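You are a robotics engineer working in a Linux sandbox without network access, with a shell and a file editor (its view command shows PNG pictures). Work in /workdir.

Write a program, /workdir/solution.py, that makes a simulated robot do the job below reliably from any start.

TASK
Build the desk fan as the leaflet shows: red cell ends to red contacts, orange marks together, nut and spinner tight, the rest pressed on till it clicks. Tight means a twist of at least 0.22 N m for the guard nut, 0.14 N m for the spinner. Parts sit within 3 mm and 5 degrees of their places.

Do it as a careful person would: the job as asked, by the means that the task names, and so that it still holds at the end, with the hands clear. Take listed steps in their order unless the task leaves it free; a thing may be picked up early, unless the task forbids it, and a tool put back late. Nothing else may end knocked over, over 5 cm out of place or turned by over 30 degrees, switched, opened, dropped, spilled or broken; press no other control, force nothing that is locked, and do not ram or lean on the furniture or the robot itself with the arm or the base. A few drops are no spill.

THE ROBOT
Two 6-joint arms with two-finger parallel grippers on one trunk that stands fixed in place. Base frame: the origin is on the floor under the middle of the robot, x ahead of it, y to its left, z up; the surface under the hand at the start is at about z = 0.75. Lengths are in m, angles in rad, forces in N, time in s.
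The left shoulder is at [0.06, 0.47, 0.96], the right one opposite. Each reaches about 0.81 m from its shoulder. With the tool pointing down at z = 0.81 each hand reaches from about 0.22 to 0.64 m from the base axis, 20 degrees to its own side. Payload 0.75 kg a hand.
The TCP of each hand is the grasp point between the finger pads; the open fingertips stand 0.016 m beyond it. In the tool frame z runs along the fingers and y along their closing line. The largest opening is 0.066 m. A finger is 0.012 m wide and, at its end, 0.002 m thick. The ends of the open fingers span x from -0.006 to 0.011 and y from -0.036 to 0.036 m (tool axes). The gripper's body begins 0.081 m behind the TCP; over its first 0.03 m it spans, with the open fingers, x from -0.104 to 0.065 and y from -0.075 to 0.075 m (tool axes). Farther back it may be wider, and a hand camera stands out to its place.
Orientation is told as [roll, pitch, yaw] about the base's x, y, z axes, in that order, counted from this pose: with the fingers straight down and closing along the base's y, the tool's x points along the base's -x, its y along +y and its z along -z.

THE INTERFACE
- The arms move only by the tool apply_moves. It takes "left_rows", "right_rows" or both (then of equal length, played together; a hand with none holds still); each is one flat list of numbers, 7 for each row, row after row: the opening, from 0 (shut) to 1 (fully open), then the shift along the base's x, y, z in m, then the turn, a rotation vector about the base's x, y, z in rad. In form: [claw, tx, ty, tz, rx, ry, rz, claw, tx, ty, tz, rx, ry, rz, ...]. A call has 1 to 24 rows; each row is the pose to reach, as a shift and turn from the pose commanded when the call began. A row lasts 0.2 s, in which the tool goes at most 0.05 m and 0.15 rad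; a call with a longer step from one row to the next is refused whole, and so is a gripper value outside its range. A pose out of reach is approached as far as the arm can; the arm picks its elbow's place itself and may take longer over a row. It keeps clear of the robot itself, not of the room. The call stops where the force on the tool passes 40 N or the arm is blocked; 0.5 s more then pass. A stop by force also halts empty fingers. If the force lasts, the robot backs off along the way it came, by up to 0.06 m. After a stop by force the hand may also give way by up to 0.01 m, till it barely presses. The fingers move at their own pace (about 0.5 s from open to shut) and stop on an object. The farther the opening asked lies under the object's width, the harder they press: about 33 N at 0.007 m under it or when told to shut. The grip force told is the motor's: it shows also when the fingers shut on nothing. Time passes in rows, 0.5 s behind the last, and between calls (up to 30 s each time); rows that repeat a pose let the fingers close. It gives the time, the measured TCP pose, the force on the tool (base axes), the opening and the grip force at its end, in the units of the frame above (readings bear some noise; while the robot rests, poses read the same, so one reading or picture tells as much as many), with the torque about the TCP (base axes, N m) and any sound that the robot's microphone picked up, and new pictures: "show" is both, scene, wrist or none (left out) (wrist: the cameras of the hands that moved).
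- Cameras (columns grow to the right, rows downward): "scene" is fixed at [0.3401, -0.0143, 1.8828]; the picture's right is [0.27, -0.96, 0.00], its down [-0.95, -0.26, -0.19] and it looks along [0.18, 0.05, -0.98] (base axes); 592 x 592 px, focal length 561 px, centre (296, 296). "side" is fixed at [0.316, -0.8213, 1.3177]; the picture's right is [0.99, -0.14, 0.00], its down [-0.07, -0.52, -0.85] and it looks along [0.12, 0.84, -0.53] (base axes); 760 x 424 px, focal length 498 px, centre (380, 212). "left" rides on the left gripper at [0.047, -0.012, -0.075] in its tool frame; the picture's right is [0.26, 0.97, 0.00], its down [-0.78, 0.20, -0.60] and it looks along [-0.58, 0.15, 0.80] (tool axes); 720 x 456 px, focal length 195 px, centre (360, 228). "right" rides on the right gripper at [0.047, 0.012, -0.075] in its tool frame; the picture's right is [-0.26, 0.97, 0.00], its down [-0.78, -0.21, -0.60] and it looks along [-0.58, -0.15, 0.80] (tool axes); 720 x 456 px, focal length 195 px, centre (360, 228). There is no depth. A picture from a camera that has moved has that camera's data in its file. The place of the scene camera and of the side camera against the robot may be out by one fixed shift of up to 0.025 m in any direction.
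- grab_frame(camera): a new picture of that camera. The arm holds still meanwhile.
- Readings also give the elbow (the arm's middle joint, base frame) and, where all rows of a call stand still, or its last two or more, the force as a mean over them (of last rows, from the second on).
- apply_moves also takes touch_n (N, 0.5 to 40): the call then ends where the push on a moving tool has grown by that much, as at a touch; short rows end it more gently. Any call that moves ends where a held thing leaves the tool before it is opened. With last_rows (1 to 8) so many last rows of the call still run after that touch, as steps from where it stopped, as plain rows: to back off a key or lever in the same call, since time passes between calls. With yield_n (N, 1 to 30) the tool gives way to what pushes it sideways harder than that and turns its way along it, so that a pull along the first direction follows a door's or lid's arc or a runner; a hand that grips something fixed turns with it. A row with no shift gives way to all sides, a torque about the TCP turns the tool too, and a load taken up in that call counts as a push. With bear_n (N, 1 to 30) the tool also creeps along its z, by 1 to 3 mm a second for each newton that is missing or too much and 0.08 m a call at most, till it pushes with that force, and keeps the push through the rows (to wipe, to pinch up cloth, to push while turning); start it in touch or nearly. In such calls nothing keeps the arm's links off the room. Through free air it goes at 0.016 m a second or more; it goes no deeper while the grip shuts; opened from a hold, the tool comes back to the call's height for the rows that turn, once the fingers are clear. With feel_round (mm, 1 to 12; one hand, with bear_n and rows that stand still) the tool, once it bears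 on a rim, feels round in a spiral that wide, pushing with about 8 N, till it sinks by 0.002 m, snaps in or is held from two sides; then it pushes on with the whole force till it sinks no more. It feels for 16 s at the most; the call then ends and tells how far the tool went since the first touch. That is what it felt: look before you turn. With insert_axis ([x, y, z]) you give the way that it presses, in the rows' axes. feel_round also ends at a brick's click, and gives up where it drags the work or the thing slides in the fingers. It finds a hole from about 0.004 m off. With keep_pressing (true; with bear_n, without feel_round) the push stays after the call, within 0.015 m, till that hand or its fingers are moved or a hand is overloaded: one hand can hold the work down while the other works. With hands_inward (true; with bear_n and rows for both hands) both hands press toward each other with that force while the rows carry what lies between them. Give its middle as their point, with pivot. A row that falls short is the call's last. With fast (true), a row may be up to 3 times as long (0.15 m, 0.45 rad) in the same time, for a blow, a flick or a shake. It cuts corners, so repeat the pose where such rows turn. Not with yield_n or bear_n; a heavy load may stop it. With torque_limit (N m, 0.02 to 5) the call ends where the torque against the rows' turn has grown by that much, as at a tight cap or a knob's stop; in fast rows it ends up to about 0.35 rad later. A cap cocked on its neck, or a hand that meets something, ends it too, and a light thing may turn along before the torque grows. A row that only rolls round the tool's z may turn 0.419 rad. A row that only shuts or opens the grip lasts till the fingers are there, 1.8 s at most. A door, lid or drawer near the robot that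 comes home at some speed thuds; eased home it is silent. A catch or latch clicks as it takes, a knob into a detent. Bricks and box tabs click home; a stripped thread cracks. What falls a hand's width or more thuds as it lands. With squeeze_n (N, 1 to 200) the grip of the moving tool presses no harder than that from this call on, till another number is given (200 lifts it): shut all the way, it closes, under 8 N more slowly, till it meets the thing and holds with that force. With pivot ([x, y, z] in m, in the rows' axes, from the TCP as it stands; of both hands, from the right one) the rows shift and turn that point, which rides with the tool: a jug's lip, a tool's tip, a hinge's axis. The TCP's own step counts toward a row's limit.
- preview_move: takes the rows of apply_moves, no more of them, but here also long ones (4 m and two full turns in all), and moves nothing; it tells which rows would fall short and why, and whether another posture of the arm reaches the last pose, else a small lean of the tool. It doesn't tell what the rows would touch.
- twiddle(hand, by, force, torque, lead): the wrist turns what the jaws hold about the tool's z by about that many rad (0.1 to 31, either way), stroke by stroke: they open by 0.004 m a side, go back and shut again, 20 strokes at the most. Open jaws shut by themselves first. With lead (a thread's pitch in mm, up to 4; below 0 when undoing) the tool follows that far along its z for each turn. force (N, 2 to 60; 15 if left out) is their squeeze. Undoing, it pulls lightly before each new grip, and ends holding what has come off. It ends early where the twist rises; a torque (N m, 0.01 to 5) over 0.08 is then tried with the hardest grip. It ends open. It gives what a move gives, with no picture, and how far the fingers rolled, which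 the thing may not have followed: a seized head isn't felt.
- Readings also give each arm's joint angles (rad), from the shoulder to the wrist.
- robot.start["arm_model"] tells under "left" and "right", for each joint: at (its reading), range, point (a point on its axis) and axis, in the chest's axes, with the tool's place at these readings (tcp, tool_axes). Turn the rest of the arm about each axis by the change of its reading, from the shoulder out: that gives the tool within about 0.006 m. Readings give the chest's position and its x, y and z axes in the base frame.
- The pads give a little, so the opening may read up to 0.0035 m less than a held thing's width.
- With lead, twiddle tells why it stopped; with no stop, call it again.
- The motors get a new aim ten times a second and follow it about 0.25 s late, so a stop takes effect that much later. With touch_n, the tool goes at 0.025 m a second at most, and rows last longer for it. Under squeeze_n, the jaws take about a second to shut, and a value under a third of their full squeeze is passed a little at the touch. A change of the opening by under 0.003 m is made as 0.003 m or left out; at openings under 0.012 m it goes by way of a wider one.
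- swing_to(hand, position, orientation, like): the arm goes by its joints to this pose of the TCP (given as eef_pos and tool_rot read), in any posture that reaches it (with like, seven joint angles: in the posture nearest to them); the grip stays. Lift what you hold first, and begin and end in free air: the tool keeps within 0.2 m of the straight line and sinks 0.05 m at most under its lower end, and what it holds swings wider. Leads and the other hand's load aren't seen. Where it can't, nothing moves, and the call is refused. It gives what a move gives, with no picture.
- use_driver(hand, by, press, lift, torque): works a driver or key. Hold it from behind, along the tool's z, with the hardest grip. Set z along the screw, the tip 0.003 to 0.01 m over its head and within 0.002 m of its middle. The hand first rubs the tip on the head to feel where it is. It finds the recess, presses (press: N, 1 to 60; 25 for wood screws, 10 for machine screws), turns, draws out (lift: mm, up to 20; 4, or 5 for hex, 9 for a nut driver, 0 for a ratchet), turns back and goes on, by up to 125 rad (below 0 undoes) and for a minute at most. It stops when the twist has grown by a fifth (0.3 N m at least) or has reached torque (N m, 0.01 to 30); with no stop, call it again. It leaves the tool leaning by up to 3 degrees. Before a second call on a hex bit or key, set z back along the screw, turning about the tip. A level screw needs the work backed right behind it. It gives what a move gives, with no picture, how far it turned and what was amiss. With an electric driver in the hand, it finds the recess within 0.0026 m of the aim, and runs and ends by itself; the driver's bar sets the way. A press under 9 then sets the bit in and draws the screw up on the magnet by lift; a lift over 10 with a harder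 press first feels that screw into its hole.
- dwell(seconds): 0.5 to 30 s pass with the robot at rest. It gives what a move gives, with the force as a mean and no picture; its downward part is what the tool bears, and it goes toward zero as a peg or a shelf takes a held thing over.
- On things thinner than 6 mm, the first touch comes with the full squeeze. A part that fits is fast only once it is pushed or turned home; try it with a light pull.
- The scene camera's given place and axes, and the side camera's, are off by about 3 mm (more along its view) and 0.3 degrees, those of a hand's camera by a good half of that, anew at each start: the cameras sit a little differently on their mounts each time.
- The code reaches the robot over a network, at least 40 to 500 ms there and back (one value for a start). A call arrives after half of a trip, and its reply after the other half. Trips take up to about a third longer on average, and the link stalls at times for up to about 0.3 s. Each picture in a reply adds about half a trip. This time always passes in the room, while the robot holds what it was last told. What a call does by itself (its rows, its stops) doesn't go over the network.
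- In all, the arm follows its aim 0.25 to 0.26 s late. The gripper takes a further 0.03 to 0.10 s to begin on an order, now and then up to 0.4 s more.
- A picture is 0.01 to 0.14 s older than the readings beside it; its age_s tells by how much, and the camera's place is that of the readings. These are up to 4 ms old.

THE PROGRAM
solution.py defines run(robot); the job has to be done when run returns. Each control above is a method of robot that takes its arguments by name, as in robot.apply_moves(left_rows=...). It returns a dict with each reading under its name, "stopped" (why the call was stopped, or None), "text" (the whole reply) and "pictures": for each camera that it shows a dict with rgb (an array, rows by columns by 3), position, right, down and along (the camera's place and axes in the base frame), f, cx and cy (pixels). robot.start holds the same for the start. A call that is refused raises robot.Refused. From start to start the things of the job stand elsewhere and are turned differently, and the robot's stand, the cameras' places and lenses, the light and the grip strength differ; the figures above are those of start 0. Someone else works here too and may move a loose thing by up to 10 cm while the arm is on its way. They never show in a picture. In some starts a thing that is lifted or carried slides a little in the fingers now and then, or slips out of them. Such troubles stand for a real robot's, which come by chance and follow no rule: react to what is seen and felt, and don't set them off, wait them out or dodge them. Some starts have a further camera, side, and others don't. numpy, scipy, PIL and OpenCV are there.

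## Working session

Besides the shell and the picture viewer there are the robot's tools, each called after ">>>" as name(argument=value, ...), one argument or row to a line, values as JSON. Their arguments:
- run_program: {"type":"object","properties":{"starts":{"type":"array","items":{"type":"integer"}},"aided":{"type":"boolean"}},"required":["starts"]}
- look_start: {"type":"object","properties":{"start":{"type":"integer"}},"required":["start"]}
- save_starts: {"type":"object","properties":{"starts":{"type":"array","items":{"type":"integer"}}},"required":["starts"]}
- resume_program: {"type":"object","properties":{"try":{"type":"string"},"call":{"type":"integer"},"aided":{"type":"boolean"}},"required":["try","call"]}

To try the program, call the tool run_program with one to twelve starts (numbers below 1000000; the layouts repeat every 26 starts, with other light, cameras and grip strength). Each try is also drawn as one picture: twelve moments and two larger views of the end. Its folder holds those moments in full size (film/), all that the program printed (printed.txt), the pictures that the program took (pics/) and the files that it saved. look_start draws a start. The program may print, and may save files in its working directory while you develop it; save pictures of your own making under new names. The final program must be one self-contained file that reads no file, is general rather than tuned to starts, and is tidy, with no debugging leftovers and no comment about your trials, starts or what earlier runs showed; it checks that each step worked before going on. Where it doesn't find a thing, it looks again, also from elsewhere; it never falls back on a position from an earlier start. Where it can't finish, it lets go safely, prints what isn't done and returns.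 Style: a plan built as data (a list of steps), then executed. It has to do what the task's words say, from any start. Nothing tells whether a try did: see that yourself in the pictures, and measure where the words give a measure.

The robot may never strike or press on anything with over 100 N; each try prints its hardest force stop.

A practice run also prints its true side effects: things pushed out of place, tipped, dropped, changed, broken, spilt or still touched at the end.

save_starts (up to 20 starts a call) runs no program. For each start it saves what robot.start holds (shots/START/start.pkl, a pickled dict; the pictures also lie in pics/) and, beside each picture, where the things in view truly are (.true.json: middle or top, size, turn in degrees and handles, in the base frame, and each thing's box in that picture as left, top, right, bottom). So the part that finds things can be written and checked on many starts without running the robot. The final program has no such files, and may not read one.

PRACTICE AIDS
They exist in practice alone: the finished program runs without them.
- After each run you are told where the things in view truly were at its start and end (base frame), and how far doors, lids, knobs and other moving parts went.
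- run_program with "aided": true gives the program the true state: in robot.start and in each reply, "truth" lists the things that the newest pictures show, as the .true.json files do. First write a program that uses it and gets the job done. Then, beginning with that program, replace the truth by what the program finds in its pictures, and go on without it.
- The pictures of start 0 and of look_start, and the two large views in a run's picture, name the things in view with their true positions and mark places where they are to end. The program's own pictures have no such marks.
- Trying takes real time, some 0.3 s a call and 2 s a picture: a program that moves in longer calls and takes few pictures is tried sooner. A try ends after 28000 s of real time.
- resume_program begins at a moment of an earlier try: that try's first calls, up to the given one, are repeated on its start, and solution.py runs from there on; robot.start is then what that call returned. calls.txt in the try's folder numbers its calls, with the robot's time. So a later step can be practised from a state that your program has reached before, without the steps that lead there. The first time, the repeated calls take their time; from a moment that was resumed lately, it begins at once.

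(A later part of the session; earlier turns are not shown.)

>>> run_program(
  starts=[228,234,235,236,237,238,239,240,241,242,243,244],
)

```text
start 228: the program ran to its end; ended at 894 s after 615 calls; force stops 0; side effects: none; picture: runs/062_start228/film.png
truly, at the start (base frame, m): desk fan base middle [0.506, -0.053, 0.763], turned -90.0 degrees; deep guard middle [0.627, 0.132, 0.772], turned -99.0 degrees; propeller middle [0.612, -0.506, 0.761], turned -50.0 degrees; battery cell middle [0.318, -0.159, 0.759], turned 138.0 degrees; battery cell middle [0.311, 0.285, 0.759], turned 138.0 degrees; base lid middle [0.543, 0.35, 0.763], turned -12.0 degrees; speed wheel middle [0.325, 0.183, 0.759], turned -160.0 degrees; column middle [0.445, -0.29, 0.793], turned -130.0 degrees; motor pod middle [0.685, -0.337, 0.8], turned -101.0 degrees; guard nut middle [0.296, -0.366, 0.758], turned -145.0 degrees; spinner middle [0.43, -0.396, 0.758], turned -125.0 degrees; domed guard middle [0.598, -0.215, 0.771], turned -90.0 degrees; hub cap middle [0.415, 0.274, 0.759], turned 156.0 degrees; cell rest middle [0.463, 0.09, 0.754], turned -90.0 degrees; cell rest middle [0.463, 0.195, 0.754], turned -90.0 degrees
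truly, at the end (base frame, m): desk fan base middle [0.299, -0.06, 0.763], turned -22.0 degrees; deep guard middle [0.3, -0.059, 0.895], turned -69.0 degrees; propeller middle [0.301, -0.057, 0.907], turned -25.0 degrees; battery cell middle [0.285, -0.094, 0.764], turned -21.0 degrees; battery cell middle [0.313, -0.024, 0.764], turned -22.0 degrees; base lid middle [0.299, -0.06, 0.783], turned -22.0 degrees; speed wheel middle [0.342, -0.076, 0.79], turned 137.0 degrees; column middle [0.299, -0.059, 0.798], turned -141.0 degrees; motor pod middle [0.299, -0.059, 0.88], turned -100.0 degrees; guard nut middle [0.299, -0.059, 0.884], turned -163.0 degrees; spinner middle [0.299, -0.059, 0.928], turned -107.0 degrees; domed guard middle [0.3, -0.059, 0.933], turned -56.0 degrees; hub cap middle [0.3, -0.059, 0.956], turned 154.0 degrees
The fan is built.
calls 615 sim 894.0 wall 1423 cpu 40

start 234: the program ran to its end; ended at 962 s after 644 calls; force stops 1, the hardest at 40 N; side effects: none; picture: runs/062_start234/film.png
truly, at the start (base frame, m): desk fan base middle [0.564, 0.05, 0.763], turned -90.0 degrees; deep guard middle [0.651, 0.242, 0.772], turned -178.0 degrees; propeller middle [0.572, -0.34, 0.761], turned 130.0 degrees; battery cell middle [0.441, 0.104, 0.759], turned 8.0 degrees; battery cell middle [0.462, 0.491, 0.759], turned 132.0 degrees; base lid middle [0.722, 0.431, 0.763], turned -112.0 degrees; speed wheel middle [0.421, 0.296, 0.759], turned 41.0 degrees; column middle [0.459, -0.015, 0.793], turned 161.0 degrees; motor pod middle [0.467, -0.091, 0.8], turned -134.0 degrees; guard nut middle [0.381, -0.283, 0.758], turned 36.0 degrees; spinner middle [0.399, -0.211, 0.758], turned -51.0 degrees; domed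 guard middle [0.678, -0.115, 0.771], turned -88.0 degrees; hub cap middle [0.298, 0.277, 0.759], turned -157.0 degrees; cell rest middle [0.513, 0.19, 0.754], turned -90.0 degrees; cell rest middle [0.513, 0.295, 0.754], turned -90.0 degrees
truly, at the end (base frame, m): desk fan base middle [0.315, -0.037, 0.763], turned 152.0 degrees; deep guard middle [0.315, -0.038, 0.895], turned 148.0 degrees; propeller middle [0.314, -0.04, 0.907], turned 167.0 degrees; battery cell middle [0.332, -0.004, 0.764], turned 153.0 degrees; battery cell middle [0.297, -0.072, 0.764], turned 152.0 degrees; base lid middle [0.315, -0.037, 0.784], turned 153.0 degrees; speed wheel middle [0.274, -0.017, 0.791], turned 45.0 degrees; column middle [0.314, -0.038, 0.798], turned 130.0 degrees; motor pod middle [0.314, -0.038, 0.88], turned -154.0 degrees; guard nut middle [0.314, -0.038, 0.884], turned 10.0 degrees; spinner middle [0.314, -0.038, 0.928], turned -53.0 degrees; domed guard middle [0.315, -0.038, 0.933], turned -47.0 degrees; hub cap middle [0.315, -0.038, 0.956], turned -100.0 degrees
The fan is built.
calls 644 sim 961.8 wall 1496 cpu 40

start 235: the program ran to its end; ended at 1210 s after 693 calls; force stops 1, the hardest at 40 N; side effects: none; picture: runs/062_start235/film.png
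truly, at the start (base frame, m): desk fan base middle [0.514, 0.0, 0.763], turned -90.0 degrees; deep guard middle [0.595, 0.165, 0.772], turned -90.0 degrees; propeller middle [0.504, -0.384, 0.761], turned -137.0 degrees; battery cell middle [0.331, 0.453, 0.759], turned -22.0 degrees; battery cell middle [0.567, 0.37, 0.759], turned -172.0 degrees; base lid middle [0.711, 0.365, 0.763], turned 158.0 degrees; speed wheel middle [0.271, 0.135, 0.759], turned -81.0 degrees; column middle [0.455, -0.134, 0.793], turned -145.0 degrees; motor pod middle [0.307, -0.257, 0.8], turned -8.0 degrees; guard nut middle [0.432, -0.237, 0.758], turned -151.0 degrees; spinner middle [0.348, -0.006, 0.758], turned -160.0 degrees; domed guard middle [0.583, -0.184, 0.771], turned -104.0 degrees; hub cap middle [0.57, 0.289, 0.759], turned -153.0 degrees; cell rest middle [0.463, 0.245, 0.754], turned -90.0 degrees; cell rest middle [0.463, 0.14, 0.754], turned -90.0 degrees
truly, at the end (base frame, m): desk fan base middle [0.297, -0.054, 0.763], turned 165.0 degrees; deep guard middle [0.297, -0.055, 0.895], turned -137.0 degrees; propeller middle [0.298, -0.057, 0.907], turned -116.0 degrees; battery cell middle [0.306, -0.018, 0.764], turned 165.0 degrees; battery cell middle [0.287, -0.092, 0.764], turned 165.0 degrees; base lid middle [0.297, -0.054, 0.783], turned 165.0 degrees; speed wheel middle [0.252, -0.044, 0.79], turned -128.0 degrees; column middle [0.296, -0.055, 0.798], turned -166.0 degrees; motor pod middle [0.296, -0.055, 0.88], turned -32.0 degrees; guard nut middle [0.296, -0.055, 0.884], turned 168.0 degrees; spinner middle [0.296, -0.055, 0.928], turned 170.0 degrees; domed guard middle [0.297, -0.055, 0.933], turned -79.0 degrees; hub cap middle [0.297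, -0.055, 0.956], turned 160.0 degrees
base: the spinner sits badly in the fingers
lid: the fan is not where it was
The fan is built.
calls 693 sim 1210.0 wall 1799 cpu 49

start 236: the program ran to its end; ended at 1260 s after 742 calls; force stops 3, the hardest at 63 N; side effects: none; picture: runs/062_start236/film.png
truly, at the start (base frame, m): desk fan base middle [0.493, -0.052, 0.763], turned -90.0 degrees; deep guard middle [0.605, 0.138, 0.772], turned -56.0 degrees; propeller middle [0.486, -0.469, 0.761], turned -160.0 degrees; battery cell middle [0.441, -0.182, 0.759], turned 135.0 degrees; battery cell middle [0.343, 0.151, 0.759], turned 78.0 degrees; base lid middle [0.668, 0.338, 0.763], turned -175.0 degrees; speed wheel middle [0.406, 0.392, 0.759], turned -95.0 degrees; column middle [0.488, -0.272, 0.793], turned 24.0 degrees; motor pod middle [0.33, -0.183, 0.8], turned 52.0 degrees; guard nut middle [0.318, -0.305, 0.758], turned 127.0 degrees; spinner middle [0.369, -0.001, 0.758], turned 158.0 degrees; domed guard middle [0.612, -0.224, 0.771], turned -92.0 degrees; hub cap middle [0.409, 0.155, 0.759], turned -16.0 degrees; cell rest middle [0.463, 0.09, 0.754], turned -90.0 degrees; cell rest middle [0.463, 0.195, 0.754], turned -90.0 degrees
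truly, at the end (base frame, m): desk fan base middle [0.308, -0.023, 0.763], turned -164.0 degrees; deep guard middle [0.309, -0.024, 0.895], turned -160.0 degrees; propeller middle [0.311, -0.026, 0.907], turned -114.0 degrees; battery cell middle [0.319, -0.061, 0.764], turned -165.0 degrees; battery cell middle [0.298, 0.012, 0.764], turned -164.0 degrees; base lid middle [0.308, -0.023, 0.783], turned -164.0 degrees; speed wheel middle [0.264, -0.037, 0.79], turned -154.0 degrees; column middle [0.309, -0.025, 0.798], turned 32.0 degrees; motor pod middle [0.309, -0.025, 0.88], turned 45.0 degrees; guard nut middle [0.309, -0.025, 0.884], turned 114.0 degrees; spinner middle [0.309, -0.025, 0.928], turned 135.0 degrees; domed guard middle [0.309, -0.024, 0.933], turned -57.0 degrees; hub cap middle [0.309, -0.024, 0.956], turned -37.0 degrees
base: the base is not where it was
second cell: the second cell has turned in the fingers
second cell: the second cell does not go on
The fan is built.
calls 742 sim 1260.3 wall 1755 cpu 56

start 237: the program ran to its end; ended at 947 s after 648 calls; force stops 1, the hardest at 40 N; side effects: none; picture: runs/062_start237/film.png
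truly, at the start (base frame, m): desk fan base middle [0.43, -0.07, 0.763], turned -167.0 degrees; deep guard middle [0.652, 0.134, 0.772], turned 76.0 degrees; propeller middle [0.714, -0.439, 0.761], turned 16.0 degrees; battery cell middle [0.444, 0.339, 0.759], turned -28.0 degrees; battery cell middle [0.47, 0.062, 0.759], turned 136.0 degrees; base lid middle [0.608, 0.391, 0.763], turned -51.0 degrees; speed wheel middle [0.312, 0.083, 0.759], turned -171.0 degrees; column middle [0.476, -0.189, 0.793], turned -166.0 degrees; motor pod middle [0.597, -0.027, 0.8], turned -157.0 degrees; guard nut middle [0.494, -0.397, 0.758], turned -42.0 degrees; spinner middle [0.38, -0.194, 0.758], turned -146.0 degrees; domed guard middle [0.623, -0.252, 0.771], turned 105.0 degrees; hub cap middle [0.417, 0.401, 0.759], turned 63.0 degrees; cell rest middle [0.513, 0.195, 0.754], turned -90.0 degrees; cell rest middle [0.513, 0.09, 0.754], turned -90.0 degrees
truly, at the end (base frame, m): desk fan base middle [0.311, -0.045, 0.763], turned 169.0 degrees; deep guard middle [0.31, -0.046, 0.895], turned -37.0 degrees; propeller middle [0.308, -0.045, 0.907], turned 65.0 degrees; battery cell middle [0.303, -0.083, 0.764], turned 168.0 degrees; battery cell middle [0.318, -0.009, 0.764], turned 169.0 degrees; base lid middle [0.311, -0.045, 0.783], turned 169.0 degrees; speed wheel middle [0.265, -0.037, 0.79], turned 154.0 degrees; column middle [0.31, -0.046, 0.798], turned 176.0 degrees; motor pod middle [0.31, -0.046, 0.88], turned 89.0 degrees; guard nut middle [0.31, -0.046, 0.884], turned -57.0 degrees; spinner middle [0.31, -0.046, 0.928], turned -148.0 degrees; domed guard middle [0.31, -0.046, 0.933], turned 143.0 degrees; hub cap middle [0.31, -0.046, 0.956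], turned 79.0 degrees
base: the fingers missed the base
The fan is built.
calls 648 sim 946.8 wall 1390 cpu 43

start 238: the program ran to its end; ended at 1050 s after 665 calls; force stops 0; side effects: none; picture: runs/062_start238/film.png
truly, at the start (base frame, m): desk fan base middle [0.52, -0.004, 0.763], turned -90.0 degrees; deep guard middle [0.6, 0.163, 0.772], turned -89.0 degrees; propeller middle [0.533, -0.34, 0.761], turned 90.0 degrees; battery cell middle [0.398, 0.065, 0.759], turned -172.0 degrees; battery cell middle [0.374, 0.408, 0.759], turned 137.0 degrees; base lid middle [0.574, 0.336, 0.763], turned -89.0 degrees; speed wheel middle [0.378, 0.239, 0.759], turned 35.0 degrees; column middle [0.649, 0.011, 0.793], turned -94.0 degrees; motor pod middle [0.544, -0.46, 0.8], turned -118.0 degrees; guard nut middle [0.304, -0.17, 0.758], turned -154.0 degrees; spinner middle [0.386, -0.184, 0.758], turned 161.0 degrees; domed guard middle [0.602, -0.167, 0.771], turned -92.0 degrees; hub cap middle [0.523, 0.481, 0.759], turned -180.0 degrees; cell rest middle [0.463, 0.245, 0.754], turned -90.0 degrees; cell rest middle [0.463, 0.14, 0.754], turned -90.0 degrees
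truly, at the end (base frame, m): desk fan base middle [0.326, -0.072, 0.763], turned 94.0 degrees; deep guard middle [0.325, -0.072, 0.895], turned 113.0 degrees; propeller middle [0.322, -0.072, 0.907], turned 86.0 degrees; battery cell middle [0.287, -0.075, 0.764], turned 94.0 degrees; battery cell middle [0.363, -0.069, 0.764], turned 94.0 degrees; base lid middle [0.326, -0.072, 0.783], turned 94.0 degrees; speed wheel middle [0.322, -0.026, 0.79], turned -103.0 degrees; column middle [0.325, -0.072, 0.798], turned 67.0 degrees; motor pod middle [0.325, -0.072, 0.88], turned -157.0 degrees; guard nut middle [0.325, -0.072, 0.884], turned -147.0 degrees; spinner middle [0.325, -0.072, 0.928], turned -173.0 degrees; domed guard middle [0.325, -0.072, 0.933], turned -70.0 degrees; hub cap middle [0.325, -0.072, 0.956], turned 149.0 degrees
motor pod: the motor pod slipped in the right hand
The fan is built.
calls 665 sim 1049.7 wall 1594 cpu 48

start 239: the program ran to its end; ended at 1087 s after 672 calls; force stops 0; side effects: none; picture: runs/062_start239/film.png
truly, at the start (base frame, m): desk fan base middle [0.464, -0.05, 0.763], turned -90.0 degrees; deep guard middle [0.579, 0.134, 0.772], turned -82.0 degrees; propeller middle [0.644, -0.397, 0.761], turned 75.0 degrees; battery cell middle [0.332, -0.04, 0.759], turned -151.0 degrees; battery cell middle [0.274, 0.441, 0.759], turned 87.0 degrees; base lid middle [0.653, 0.34, 0.763], turned 42.0 degrees; speed wheel middle [0.341, 0.041, 0.759], turned 128.0 degrees; column middle [0.459, -0.397, 0.793], turned -108.0 degrees; motor pod middle [0.63, -0.032, 0.8], turned 19.0 degrees; guard nut middle [0.377, -0.213, 0.758], turned 179.0 degrees; spinner middle [0.276, -0.279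, 0.758], turned 33.0 degrees; domed guard middle [0.555, -0.218, 0.771], turned -85.0 degrees; hub cap middle [0.364, 0.364, 0.759], turned -79.0 degrees; cell rest middle [0.413, 0.09, 0.754], turned -90.0 degrees; cell rest middle [0.413, 0.195, 0.754], turned -90.0 degrees; desk fan leaflet middle [0.795, -0.068, 0.883], turned -92.0 degrees
truly, at the end (base frame, m): desk fan base middle [0.306, -0.046, 0.763], turned -94.0 degrees; deep guard middle [0.308, -0.047, 0.895], turned 142.0 degrees; propeller middle [0.305, -0.047, 0.907], turned 110.0 degrees; battery cell middle [0.27, -0.044, 0.764], turned -94.0 degrees; battery cell middle [0.346, -0.049, 0.764], turned -95.0 degrees; base lid middle [0.306, -0.046, 0.783], turned -93.0 degrees; speed wheel middle [0.305, -0.092, 0.79], turned 65.0 degrees; column middle [0.308, -0.046, 0.798], turned -114.0 degrees; motor pod middle [0.308, -0.046, 0.88], turned -91.0 degrees; guard nut middle [0.308, -0.046, 0.884], turned 124.0 degrees; spinner middle [0.308, -0.046, 0.928], turned 26.0 degrees; domed guard middle [0.308, -0.047, 0.933], turned -54.0 degrees; hub cap middle [0.308, -0.047, 0.956], turned -65.0 degrees; cell rest middle [0.413, 0.195, 0.754], turned -90.0 degrees
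The fan is built.
calls 672 sim 1086.9 wall 1566 cpu 41

start 240: the program ran to its end; ended at 1092 s after 660 calls; force stops 0; side effects: none; picture: runs/062_start240/film.png
truly, at the start (base frame, m): desk fan base middle [0.514, 0.001, 0.763], turned -90.0 degrees; deep guard middle [0.596, 0.182, 0.772], turned -92.0 degrees; propeller middle [0.569, -0.376, 0.761], turned 41.0 degrees; battery cell middle [0.532, 0.308, 0.759], turned -151.0 degrees; battery cell middle [0.287, 0.096, 0.759], turned -7.0 degrees; base lid middle [0.604, 0.452, 0.763], turned -58.0 degrees; speed wheel middle [0.359, 0.179, 0.759], turned 170.0 degrees; column middle [0.339, -0.261, 0.793], turned -77.0 degrees; motor pod middle [0.459, -0.21, 0.8], turned -89.0 degrees; guard nut middle [0.335, -0.061, 0.758], turned 120.0 degrees; spinner middle [0.396, -0.237, 0.758], turned 161.0 degrees; domed guard middle [0.593, -0.165, 0.771], turned -90.0 degrees; hub cap middle [0.338, 0.316, 0.759], turned 82.0 degrees; cell rest middle [0.463, 0.245, 0.754], turned -90.0 degrees; cell rest middle [0.463, 0.14, 0.754], turned -90.0 degrees
truly, at the end (base frame, m): desk fan base middle [0.304, -0.071, 0.763], turned 133.0 degrees; deep guard middle [0.304, -0.072, 0.895], turned -168.0 degrees; propeller middle [0.301, -0.071, 0.907], turned 70.0 degrees; battery cell middle [0.275, -0.098, 0.764], turned 133.0 degrees; battery cell middle [0.331, -0.046, 0.764], turned 132.0 degrees; base lid middle [0.304, -0.071, 0.783], turned 133.0 degrees; speed wheel middle [0.272, -0.038, 0.79], turned 81.0 degrees; column middle [0.303, -0.072, 0.798], turned -118.0 degrees; motor pod middle [0.303, -0.072, 0.88], turned -126.0 degrees; guard nut middle [0.303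, -0.072, 0.884], turned 34.0 degrees; spinner middle [0.303, -0.072, 0.928], turned 160.0 degrees; domed guard middle [0.304, -0.072, 0.933], turned -60.0 degrees; hub cap middle [0.304, -0.072, 0.956], turned -21.0 degrees
The fan is built.
calls 660 sim 1092.3 wall 1548 cpu 47

start 241: the program ran to its end; ended at 885 s after 628 calls; force stops 0; side effects: none; picture: runs/062_start241/film.png
truly, at the start (base frame, m): desk fan base middle [0.514, 0.0, 0.763], turned -90.0 degrees; deep guard middle [0.574, 0.176, 0.772], turned -92.0 degrees; propeller middle [0.552, -0.365, 0.761], turned -169.0 degrees; battery cell middle [0.334, 0.141, 0.762], turned -45.0 degrees; battery cell middle [0.308, 0.342, 0.759], turned -71.0 degrees; base lid middle [0.722, 0.369, 0.763], turned -22.0 degrees; speed wheel middle [0.477, 0.284, 0.759], turned -92.0 degrees; column middle [0.474, -0.244, 0.793], turned 119.0 degrees; motor pod middle [0.351, -0.096, 0.8], turned -129.0 degrees; guard nut middle [0.498, -0.509, 0.758], turned 138.0 degrees; spinner middle [0.471, -0.109, 0.758], turned -13.0 degrees; domed guard middle [0.643, -0.18, 0.771], turned -89.0 degrees; hub cap middle [0.338, 0.487, 0.759], turned -35.0 degrees; cell rest middle [0.363, 0.15, 0.754], turned -98.0 degrees; cell rest middle [0.463, 0.14, 0.754], turned -90.0 degrees
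truly, at the end (base frame, m): desk fan base middle [0.294, -0.022, 0.763], turned -70.0 degrees; deep guard middle [0.295, -0.021, 0.895], turned -125.0 degrees; propeller middle [0.297, -0.023, 0.907], turned -123.0 degrees; battery cell middle [0.259, -0.035, 0.764], turned -70.0 degrees; battery cell middle [0.33, -0.008, 0.764], turned -70.0 degrees; base lid middle [0.294, -0.022, 0.783], turned -69.0 degrees; speed wheel middle [0.311, -0.065, 0.79], turned -144.0 degrees; column middle [0.295, -0.022, 0.798], turned 133.0 degrees; motor pod middle [0.295, -0.022, 0.88], turned -129.0 degrees; guard nut middle [0.295, -0.022, 0.884], turned 167.0 degrees; spinner middle [0.295, -0.022, 0.928], turned -21.0 degrees; domed guard middle [0.295, -0.021, 0.933], turned -57.0 degrees; hub cap middle [0.295, -0.021, 0.956], turned -146.0 degrees; cell rest middle [0.362, 0.149, 0.754], turned -98.0 degrees
The fan is built.
calls 628 sim 884.8 wall 1322 cpu 40

start 242: the program ran to its end; ended at 917 s after 644 calls; force stops 0; side effects: none; picture: runs/062_start242/film.png
truly, at the start (base frame, m): desk fan base middle [0.336, -0.195, 0.763], turned 89.0 degrees; deep guard middle [0.557, 0.118, 0.772], turned -92.0 degrees; propeller middle [0.575, -0.431, 0.761], turned -83.0 degrees; battery cell middle [0.325, 0.211, 0.759], turned -44.0 degrees; battery cell middle [0.445, -0.05, 0.759], turned 69.0 degrees; base lid middle [0.659, 0.304, 0.763], turned 11.0 degrees; speed wheel middle [0.406, 0.385, 0.759], turned -45.0 degrees; column middle [0.607, -0.007, 0.793], turned 146.0 degrees; motor pod middle [0.516, -0.084, 0.8], turned 74.0 degrees; guard nut middle [0.439, -0.352, 0.758], turned -52.0 degrees; spinner middle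 [0.337, -0.456, 0.758], turned -143.0 degrees; domed guard middle [0.523, -0.221, 0.771], turned -93.0 degrees; hub cap middle [0.295, -0.034, 0.759], turned -97.0 degrees; cell rest middle [0.413, 0.09, 0.754], turned -90.0 degrees; cell rest middle [0.413, 0.195, 0.754], turned -90.0 degrees
truly, at the end (base frame, m): desk fan base middle [0.294, -0.073, 0.763], turned -71.0 degrees; deep guard middle [0.295, -0.072, 0.895], turned 105.0 degrees; propeller middle [0.297, -0.073, 0.907], turned -87.0 degrees; battery cell middle [0.259, -0.085, 0.764], turned -71.0 degrees; battery cell middle [0.331, -0.06, 0.764], turned -71.0 degrees; base lid middle [0.294, -0.073, 0.783], turned -70.0 degrees; speed wheel middle [0.311, -0.116, 0.79], turned 174.0 degrees; column middle [0.295, -0.072, 0.798], turned -45.0 degrees; motor pod middle [0.295, -0.072, 0.88], turned 5.0 degrees; guard nut middle [0.295, -0.072, 0.884], turned -132.0 degrees; spinner middle [0.295, -0.072, 0.928], turned -155.0 degrees; domed guard middle [0.295, -0.072, 0.933], turned -55.0 degrees; hub cap middle [0.295, -0.072, 0.956], turned -105.0 degrees; cell rest middle [0.413, 0.195, 0.754], turned -90.0 degrees
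The fan is built.
calls 644 sim 916.9 wall 1365 cpu 40

start 243: the program ran to its end; ended at 1019 s after 652 calls; force stops 0; side effects: none; picture: runs/062_start243/film.png
truly, at the start (base frame, m): desk fan base middle [0.514, 0.0, 0.763], turned -90.0 degrees; deep guard middle [0.648, 0.176, 0.772], turned -88.0 degrees; propeller middle [0.572, -0.428, 0.761], turned 117.0 degrees; battery cell middle [0.321, 0.018, 0.759], turned 111.0 degrees; battery cell middle [0.366, 0.257, 0.759], turned -1.0 degrees; base lid middle [0.589, 0.387, 0.763], turned 7.0 degrees; speed wheel middle [0.52, 0.116, 0.759], turned 155.0 degrees; column middle [0.304, 0.172, 0.793], turned 81.0 degrees; motor pod middle [0.288, -0.112, 0.8], turned -124.0 degrees; guard nut middle [0.418, -0.311, 0.758], turned -28.0 degrees; spinner middle [0.488, -0.131, 0.758], turned 1.0 degrees; domed guard middle [0.604, -0.168, 0.771], turned -94.0 degrees; hub cap middle [0.56, 0.532, 0.759], turned 149.0 degrees; cell rest middle [0.463, 0.14, 0.754], turned -90.0 degrees; cell rest middle [0.463, 0.245, 0.754], turned -90.0 degrees
truly, at the end (base frame, m): desk fan base middle [0.305, -0.018, 0.763], turned -155.0 degrees; deep guard middle [0.306, -0.019, 0.895], turned 170.0 degrees; propeller middle [0.306, -0.022, 0.907], turned -177.0 degrees; battery cell middle [0.29, 0.016, 0.764], turned -156.0 degrees; battery cell middle [0.322, -0.054, 0.764], turned -156.0 degrees; base lid middle [0.305, -0.018, 0.783], turned -155.0 degrees; speed wheel middle [0.264, -0.039, 0.79], turned 124.0 degrees; column middle [0.306, -0.019, 0.798], turned 63.0 degrees; motor pod middle [0.306, -0.019, 0.88], turned -121.0 degrees; guard nut middle [0.306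, -0.019, 0.884], turned -9.0 degrees; spinner middle [0.306, -0.019, 0.928], turned 18.0 degrees; domed guard middle [0.306, -0.019, 0.933], turned -59.0 degrees; hub cap middle [0.306, -0.019, 0.956], turned 74.0 degrees
The fan is built.
calls 652 sim 1018.5 wall 1478 cpu 40

start 244: the program ran to its end; ended at 888 s after 620 calls; force stops 0; side effects: none; picture: runs/062_start244/film.png
truly, at the start (base frame, m): desk fan base middle [0.559, -0.019, 0.763], turned -86.0 degrees; deep guard middle [0.587, 0.192, 0.772], turned 13.0 degrees; propeller middle [0.599, -0.442, 0.761], turned 174.0 degrees; battery cell middle [0.357, 0.136, 0.759], turned -38.0 degrees; battery cell middle [0.419, -0.108, 0.759], turned -77.0 degrees; base lid middle [0.709, 0.399, 0.763], turned 99.0 degrees; speed wheel middle [0.33, 0.228, 0.759], turned -125.0 degrees; column middle [0.484, -0.268, 0.793], turned 156.0 degrees; motor pod middle [0.379, -0.308, 0.8], turned 58.0 degrees; guard nut middle [0.469, -0.412, 0.758], turned 32.0 degrees; spinner middle [0.4, -0.197, 0.758], turned 46.0 degrees; domed guard middle [0.617, -0.23, 0.771], turned 178.0 degrees; hub cap middle [0.529, 0.372, 0.759], turned -88.0 degrees; cell rest middle [0.463, 0.245, 0.754], turned -90.0 degrees; cell rest middle [0.463, 0.14, 0.754], turned -90.0 degrees
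truly, at the end (base frame, m): desk fan base middle [0.305, -0.021, 0.763], turned -80.0 degrees; deep guard middle [0.307, -0.02, 0.895], turned -21.0 degrees; propeller middle [0.308, -0.022, 0.907], turned -135.0 degrees; battery cell middle [0.269, -0.027, 0.764], turned -80.0 degrees; battery cell middle [0.344, -0.014, 0.764], turned -80.0 degrees; base lid middle [0.305, -0.021, 0.783], turned -80.0 degrees; speed wheel middle [0.314, -0.066, 0.79], turned -132.0 degrees; column middle [0.306, -0.02, 0.798], turned 173.0 degrees; motor pod middle [0.306, -0.02, 0.88], turned 72.0 degrees; guard nut middle [0.306, -0.02, 0.884], turned 42.0 degrees; spinner middle [0.306, -0.02, 0.928], turned 42.0 degrees; domed guard middle [0.307, -0.02, 0.933], turned -141.0 degrees; hub cap middle [0.307, -0.02, 0.956], turned -135.0 degrees
The fan is built.
calls 620 sim 887.8 wall 1348 cpu 37
```

```bash
cd /workdir; grep -h "stopped in row\|'stopped'" runs/062_start23[4-7]/log.txt | grep -v "torque" | sed 's/, /,/g' | cut -c1-330; W=90 dev/S 062_start236 | grep "second cell" | tr '|' '\n' | head -40
```

```text
610 t=911.7  r=(6,[33.0,-0.6,-0.9,-3.9,-0.4,0.3,0.0]) -> p=[321.9,-46.6,966.2] F=[-3.8,-6.4,-2.0] Mz=0.02 w=33.0 g=0.1 {'stopped': 'stopped in row 6 (right hand): the force on the tool passed its limit at 40 N c=m'} [4.4s]
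133 t=252.0  l=(6,[0.0,-2.8,5.2,-13.6,1.2,0.6,0.0]) -> p=[317.1,-58.8,775.7] F=[-0.7,0.7,2.1] Mz=0.04 w=16.8 g=33.2 {'stopped': 'stopped in row 6 (left hand): the force on the tool passed its limit at 40 N c=m'} [4.1s]
147 t=289.0  r=(6,[0.0,-2.8,-4.3,-10.2,-0.9,0.6,-0.0]) -> p=[336.0,-40.4,770.3] F=[2.8,3.4,2.1] Mz=0.06 w=14.8 g=32.7 {'stopped': 'stopped in row 6 (right hand): the force on the tool passed its limit at 40 N c=m'} [3.6s]
157 t=306.2 swing_to  -> p=[321.1,-447.1,766.8] F=[-0.9,-0.5,5.5] Mz=-0.05 w=14.8 g=33.0 {'stopped': 'stopped (right hand): the force on the tool passed its limit at 63 N c=m','stopped (right hand)': 'the force on the tool passed its limit at 63 N c=m'} [1.1s]
158 t=307.5 swing_to  -> p=[321.2,-447.1,766.8] F=[-0.5,0.7,4.9] Mz=0.0 w=14.8 g=32.7 {'stopped': 'stopped (right hand): the force on the tool passed its limit at 40 N c=m','stopped (right hand)': 'the force on the tool passed its limit at 40 N c=m'} [2.3s]
63 t=127.1  r=(1,[0.0,0.0,0.0,0.0,0.0,0.0,0.0]) squeeze_n=200 -> p=[380.4,-27.0,784.9] F=[0.7,0.7,-2.0] Mz=0.01 w=12.2 g=0.1 {'stopped': 'stopped in row 1 (right hand): the force on the tool passed its limit at 40 N c=m'} [1.2s]
121 == second cell t=245
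122 take cell2 r 3.3 48/-10/2/82 > 51/0/0/16
144 laid [0.7 7.3 5.1]
148 refit cell2 0.78 109 [-0.1 0.2 9.7 3.2 -3.8 -0.6] vs truth 
150 refit base 0.3 376 [1.8 1.2 24.1 5.8 -1.9 -0.4] vs truth 
150 TROUBLE the second cell has turned in the fingers
165 adopt cell2 0.75 [322.5 -449.6 759.] tilt 90 []
165 overview missing ['cell2'] -> []
168 adopt cell2 1.08 [322.5 -448.7 759.] tilt 90 []
168 take cell2 r 5.9 27/0/0/22 > 51/0/0/16
188 refit cell2 0.68 131 [-0.6 -0.3 1.8 4.4 -5.3 -0.5] vs truth 
190 refit base 0.42 411 [1.4 -2.6 13.1 -0.9 -6.8 -2.1] vs truth 
190 TROUBLE the second cell does not go on
204 adopt cell2 0.76 [317.8 -450. 759.] tilt 90 []
204 overview missing ['cell2'] -> []
207 adopt cell2 1.07 [318.4 -449.4 759.] tilt 90 []
207 take cell2 r 7.6 26/0/0/4 > 51/9/-29/18
227 laid [1.1 2.5 1.2]
232 inspect cell2 [0.3 4.6 2.5] err []
232 tamp
237 inspect cell2 [0.4 6.4 0.8] err ['snap']
248 inspect cell2 [0.1 1.8 0.5] err ['snap']
```

```bash
cd /workdir && dev/R 062_start236 142 160 | grep -v 'tool moved\|# look' | cut -c1-130;  W=90 dev/S 062_start236 | grep "second cell" | tr '|' '\n' | tail -3; dev/R 062_start236 226 262 | grep -v 'tool moved\|# look\|# refit' | cut -c1-130; dev/M 062_start236 144 148 150 232 237 248
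```

```text
142 swing_to -> p=[336.8,-39.6,779.8] F=[-3.5,-6.3,21] Mz=0.01 w=16.9 g=33.4 
143 r=(3,[0,0,0,0,0,0,0]) -> p=[337,-39.3,779.5] F=[-4.7,-5.3,20.2] Mz=-0.01 w=16.7 g=32.8 
 # refit cell2 0.71 131 [-0.7 -0.4 1.8 3.3 -3.9 -0.5] vs truth 
 @ 144 laid [0.7 7.3 5.1]
145 r=(6,[0,-5.6,-5.7,-7.1,-1.8,1.4,0.2]) -> p=[337.5,-38.9,778.8] F=[-5.9,-8.8,19] Mz=-0.01 w=16.7 g=33.0 
146 r=(6,[0,-3.2,-4.9,-10.5,-1.1,0.7,-0]) -> p=[337.2,-39.1,776.7] F=[-1.5,-1.3,26] Mz=0.09 w=16.7 g=33.4 
147 r=(6,[0,-2.8,-4.3,-10.2,-0.9,0.6,-0]) -> p=[336,-40.4,770.3] F=[2.8,3.4,2.1] Mz=0.06 w=14.8 g=32.7 {'stopped': 'stopped in row
 @ 148 refit cell2 0.78 109 [-0.1 0.2 9.7 3.2 -3.8 -0.6] vs truth 
149 r=(2,[0,5.1,8.6,43,2.1,-1.3,0]) -> p=[339,-36.9,798.6] F=[0.1,-0.2,-8] Mz=-0.02 w=14.8 g=33.2 
 # refit base 0.78 423 [-0.2 -0.1 0.1 0.1 0.1 -0.5] vs truth 
 @ 150 refit base 0.3 376 [1.8 1.2 24.1 5.8 -1.9 -0.4] vs truth 
 @ 150 TROUBLE the second cell has turned in the fingers
151 r=(3,[0,0,0,0,0,0,0]) -> p=[339.1,-36.4,799.4] F=[0.9,0.5,-7.4] Mz=-0.04 w=14.8 g=32.7 
152 r=(4,[0,0.6,2.2,49.8,0.6,-0.4,0.1]) -> p=[340.9,-32.6,848.4] F=[0.7,0,-7.7] Mz=0.04 w=14.8 g=32.8 
153 r=(24,[0,-23.1,-422.1,-63,-13.3,10.8,-60.2]) -> p=[321.1,-446.6,809.3] F=[1.9,0.4,4.4] Mz=-0.12 w=14.8 g=33.3 
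154 r=(1,[0,0,0,0,0,0,0]) -> p=[320.7,-446.7,808.5] F=[0.1,0.7,4.6] Mz=-0.06 w=14.8 g=33.0 
155 r=(2,[0,2.8,3.9,-4,-0.2,-0.9,0.3]) -> p=[324.5,-444.7,805.8] F=[2.5,0.5,4.5] Mz=-0.05 w=14.8 g=34.0 
156 r=(10,[0,-2.2,-3.9,-36.9,0.3,0.8,-0]) touch_n=12 -> p=[321.1,-446.9,768.7] F=[0.8,0.8,4.3] Mz=-0.11 w=14.8 g=32.9 
157 swing_to -> p=[321.1,-447.1,766.8] F=[-0.9,-0.5,5.5] Mz=-0.05 w=14.8 g=33.0 {'stopped': 'stopped (right hand): the force on th
158 swing_to -> p=[321.2,-447.1,766.8] F=[-0.5,0.7,4.9] Mz=0.0 w=14.8 g=32.7 {'stopped': 'stopped (right hand): the force on the t
159 r=(3,[0,4.9,0.7,3.7,0.1,-0.9,-0]) -> p=[321.2,-447,767.1] F=[0.5,-0.5,-4.6] Mz=0.07 w=14.8 g=33.2 
160 r=(1,[32,0,0,0,0,0,0]) -> p=[320.7,-451.1,768.5] F=[-1.3,-3.8,1.3] Mz=0.11 w=30.8 g=0.1 
232 tamp
237 inspect cell2 [0.4 6.4 0.8] err ['snap']
248 inspect cell2 [0.1 1.8 0.5] err ['snap']
226 r=(3,[0,0,0,0,0,0,0]) -> p=[340.3,-46.4,778] F=[-3.1,-3.1,12.1] Mz=0.17 w=16.7 g=33.2 
 @ 227 laid [1.1 2.5 1.2]
228 r=(3,[0,2.4,4.6,14.4,1.3,-0.6,0.4]) -> p=[340.3,-46.3,778.2] F=[-3.9,-3,0] Mz=-0.12 w=16.7 g=33.3 
229 r=(1,[24,0,0,0,0,0,0]) -> p=[338.5,-44.3,780.3] F=[-5.3,-3,0.9] Mz=-0.17 w=23.6 g=0.0 
230 r=(3,[24,-0,2.5,46.5,0.6,-0.9,0.3]) -> p=[340,-44.6,815] F=[3,4.2,-7.3] Mz=-0.17 w=23.8 g=0.0 
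231 r=(1,[66,0,0,0,0,0,0]) -> p=[339.9,-45.3,816.3] F=[6.9,5.9,-6.5] Mz=0.17 w=66.1 g=0.0 
 @ 232 inspect cell2 [0.3 4.6 2.5] err []
 @ 232 tamp
233 r=(24,[66,-284.2,-188.7,188.1,-16.7,-27.1,46.4]) -> p=[61.9,-225.1,1020.8] F=[0.8,9.2,2] Mz=0.01 w=66.1 g=0.0 
234 r=(1,[66,0,0,0,0,0,0]) -> p=[61.9,-225.3,1020.7] F=[1.1,10.2,2.3] Mz=0.03 w=66.1 g=0.0 
235 l=(24,[66,258.5,-265.9,6.3,-4.3,-11.2,-50.5]) -> p=[316.6,-40.9,1020.3] F=[-9.7,20,-8.1] Mz=0.01 w=65.9 g=0.0 
236 l=(16,[66,10.4,-9.2,-207.2,0.2,-0.2,-1.4]) -> p=[326.8,-48.4,816.6] F=[0.8,-1.4,4.3] Mz=0.03 w=65.9 g=0.1 
 @ 237 inspect cell2 [0.4 6.4 0.8] err ['snap']
238 l=(1,[7,0,0,0,0,0,0]) -> p=[325.9,-47.6,814.5] F=[-4.5,8.7,1.4] Mz=-0.04 w=6.7 g=0.1 
239 swing_to -> p=[320.9,-58.2,819] F=[-5.7,14,2.9] Mz=0.0 w=6.7 g=0.0 
240 swing_to -> p=[323.2,-53.5,809.3] F=[0.8,-2.2,4.6] Mz=0.05 w=6.7 g=0.1 
241 swing_to -> p=[325.6,-49.2,799.2] F=[1.2,-1.4,5.1] Mz=0.04 w=6.7 g=0.0 
 # settled [1. 0.1 0.1 -0. 0.1 0.1]
242 swing_to -> p=[325.6,-49,794.6] F=[1,-1.4,5] Mz=0.02 w=6.7 g=0.1 
243 l=(6,[7,-6.9,12.1,-25.2,3.3,1.9,-0.1]) -> p=[322.9,-46.7,788.6] F=[-3.7,6.2,14.4] Mz=-0.05 w=7.6 g=3.0 {'heard': 'snap'}
244 l=(6,[7,-1.8,3.6,-12.4,0.9,0.4,-0]) -> p=[323.4,-47.5,788.2] F=[0.3,-3,23.2] Mz=-0.02 w=7.4 g=1.7 
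245 l=(3,[7,7.5,-18.3,42.1,-4.5,-2.5,-0.2]) -> p=[323.7,-47.5,788.9] F=[4,-10.3,-0.1] Mz=0.02 w=6.8 g=0.7 
246 l=(3,[7,-0.2,-2.6,44.3,-1.2,-0.3,-0.1]) -> p=[323.6,-47.3,819.9] F=[1.8,-4.1,-7.3] Mz=-0.02 w=6.7 g=0.0 
247 l=(1,[66,0,0,0,0,0,0]) -> p=[323.6,-47.4,822.2] F=[1,-1.1,-6.2] Mz=-0.05 w=65.9 g=0.0 
 @ 248 inspect cell2 [0.1 1.8 0.5] err ['snap']
249 dwell seconds=0.5 -> 
 @ 249 == lid
 @ 250 take lid l 2.3 62/16/3/12 > 55/5/-15/-71
251 l=(23,[66,342.3,391.1,-16.7,-22.9,11.8,111.9]) -> p=[665.4,337.6,824.1] F=[-9,2.3,3.8] Mz=-0.03 w=65.9 g=0.0 
253 l=(1,[56,0,0,0,0,0,0]) -> p=[665.4,337.5,823.8] F=[-2.3,0.3,2.6] Mz=-0.06 w=55.8 g=0.0 
254 swing_to -> p=[671.9,331,819.7] F=[-17.2,3.8,2.5] Mz=0.03 w=55.8 g=0.0 
255 swing_to -> p=[670.4,332.8,809.6] F=[0.5,-0.4,4.6] Mz=-0.02 w=55.8 g=0.1 
256 swing_to -> p=[665.7,335.1,798.2] F=[2.2,-0.3,4.2] Mz=-0.05 w=55.8 g=0.2 
 # settled [-1. 0.3 -0.3 0. 0.1 0. ]
257 swing_to -> p=[665.7,335,782] F=[1.7,-0.3,3.9] Mz=-0.05 w=55.8 g=0.0 
258 l=(1,[0,0,0,0,0,0,0]) squeeze_n=200 -> p=[665.6,335,781.5] F=[-3.6,0.2,6.3] Mz=-0.05 w=40.9 g=32.9 
259 l=(3,[0,5.2,-0.4,54,-0.2,-2,0.3]) -> p=[665.4,335.9,810.6] F=[11,-2.5,-7.8] Mz=0.0 w=40.9 g=32.8 
261 l=(24,[0,-422.7,-370.2,26.5,-5.2,4.8,31.1]) -> p=[248.3,-31.7,845.3] F=[5.2,-19.3,-5.7] Mz=0.01 w=40.9 g=33.2 
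262 l=(5,[0,-24.3,-3.6,-36.8,0.8,-0.1,1.1]) -> p=[234.6,-34.5,828.2] F=[1.3,-0.5,4.7] Mz=0.07 w=40.9 g=33.2 
```

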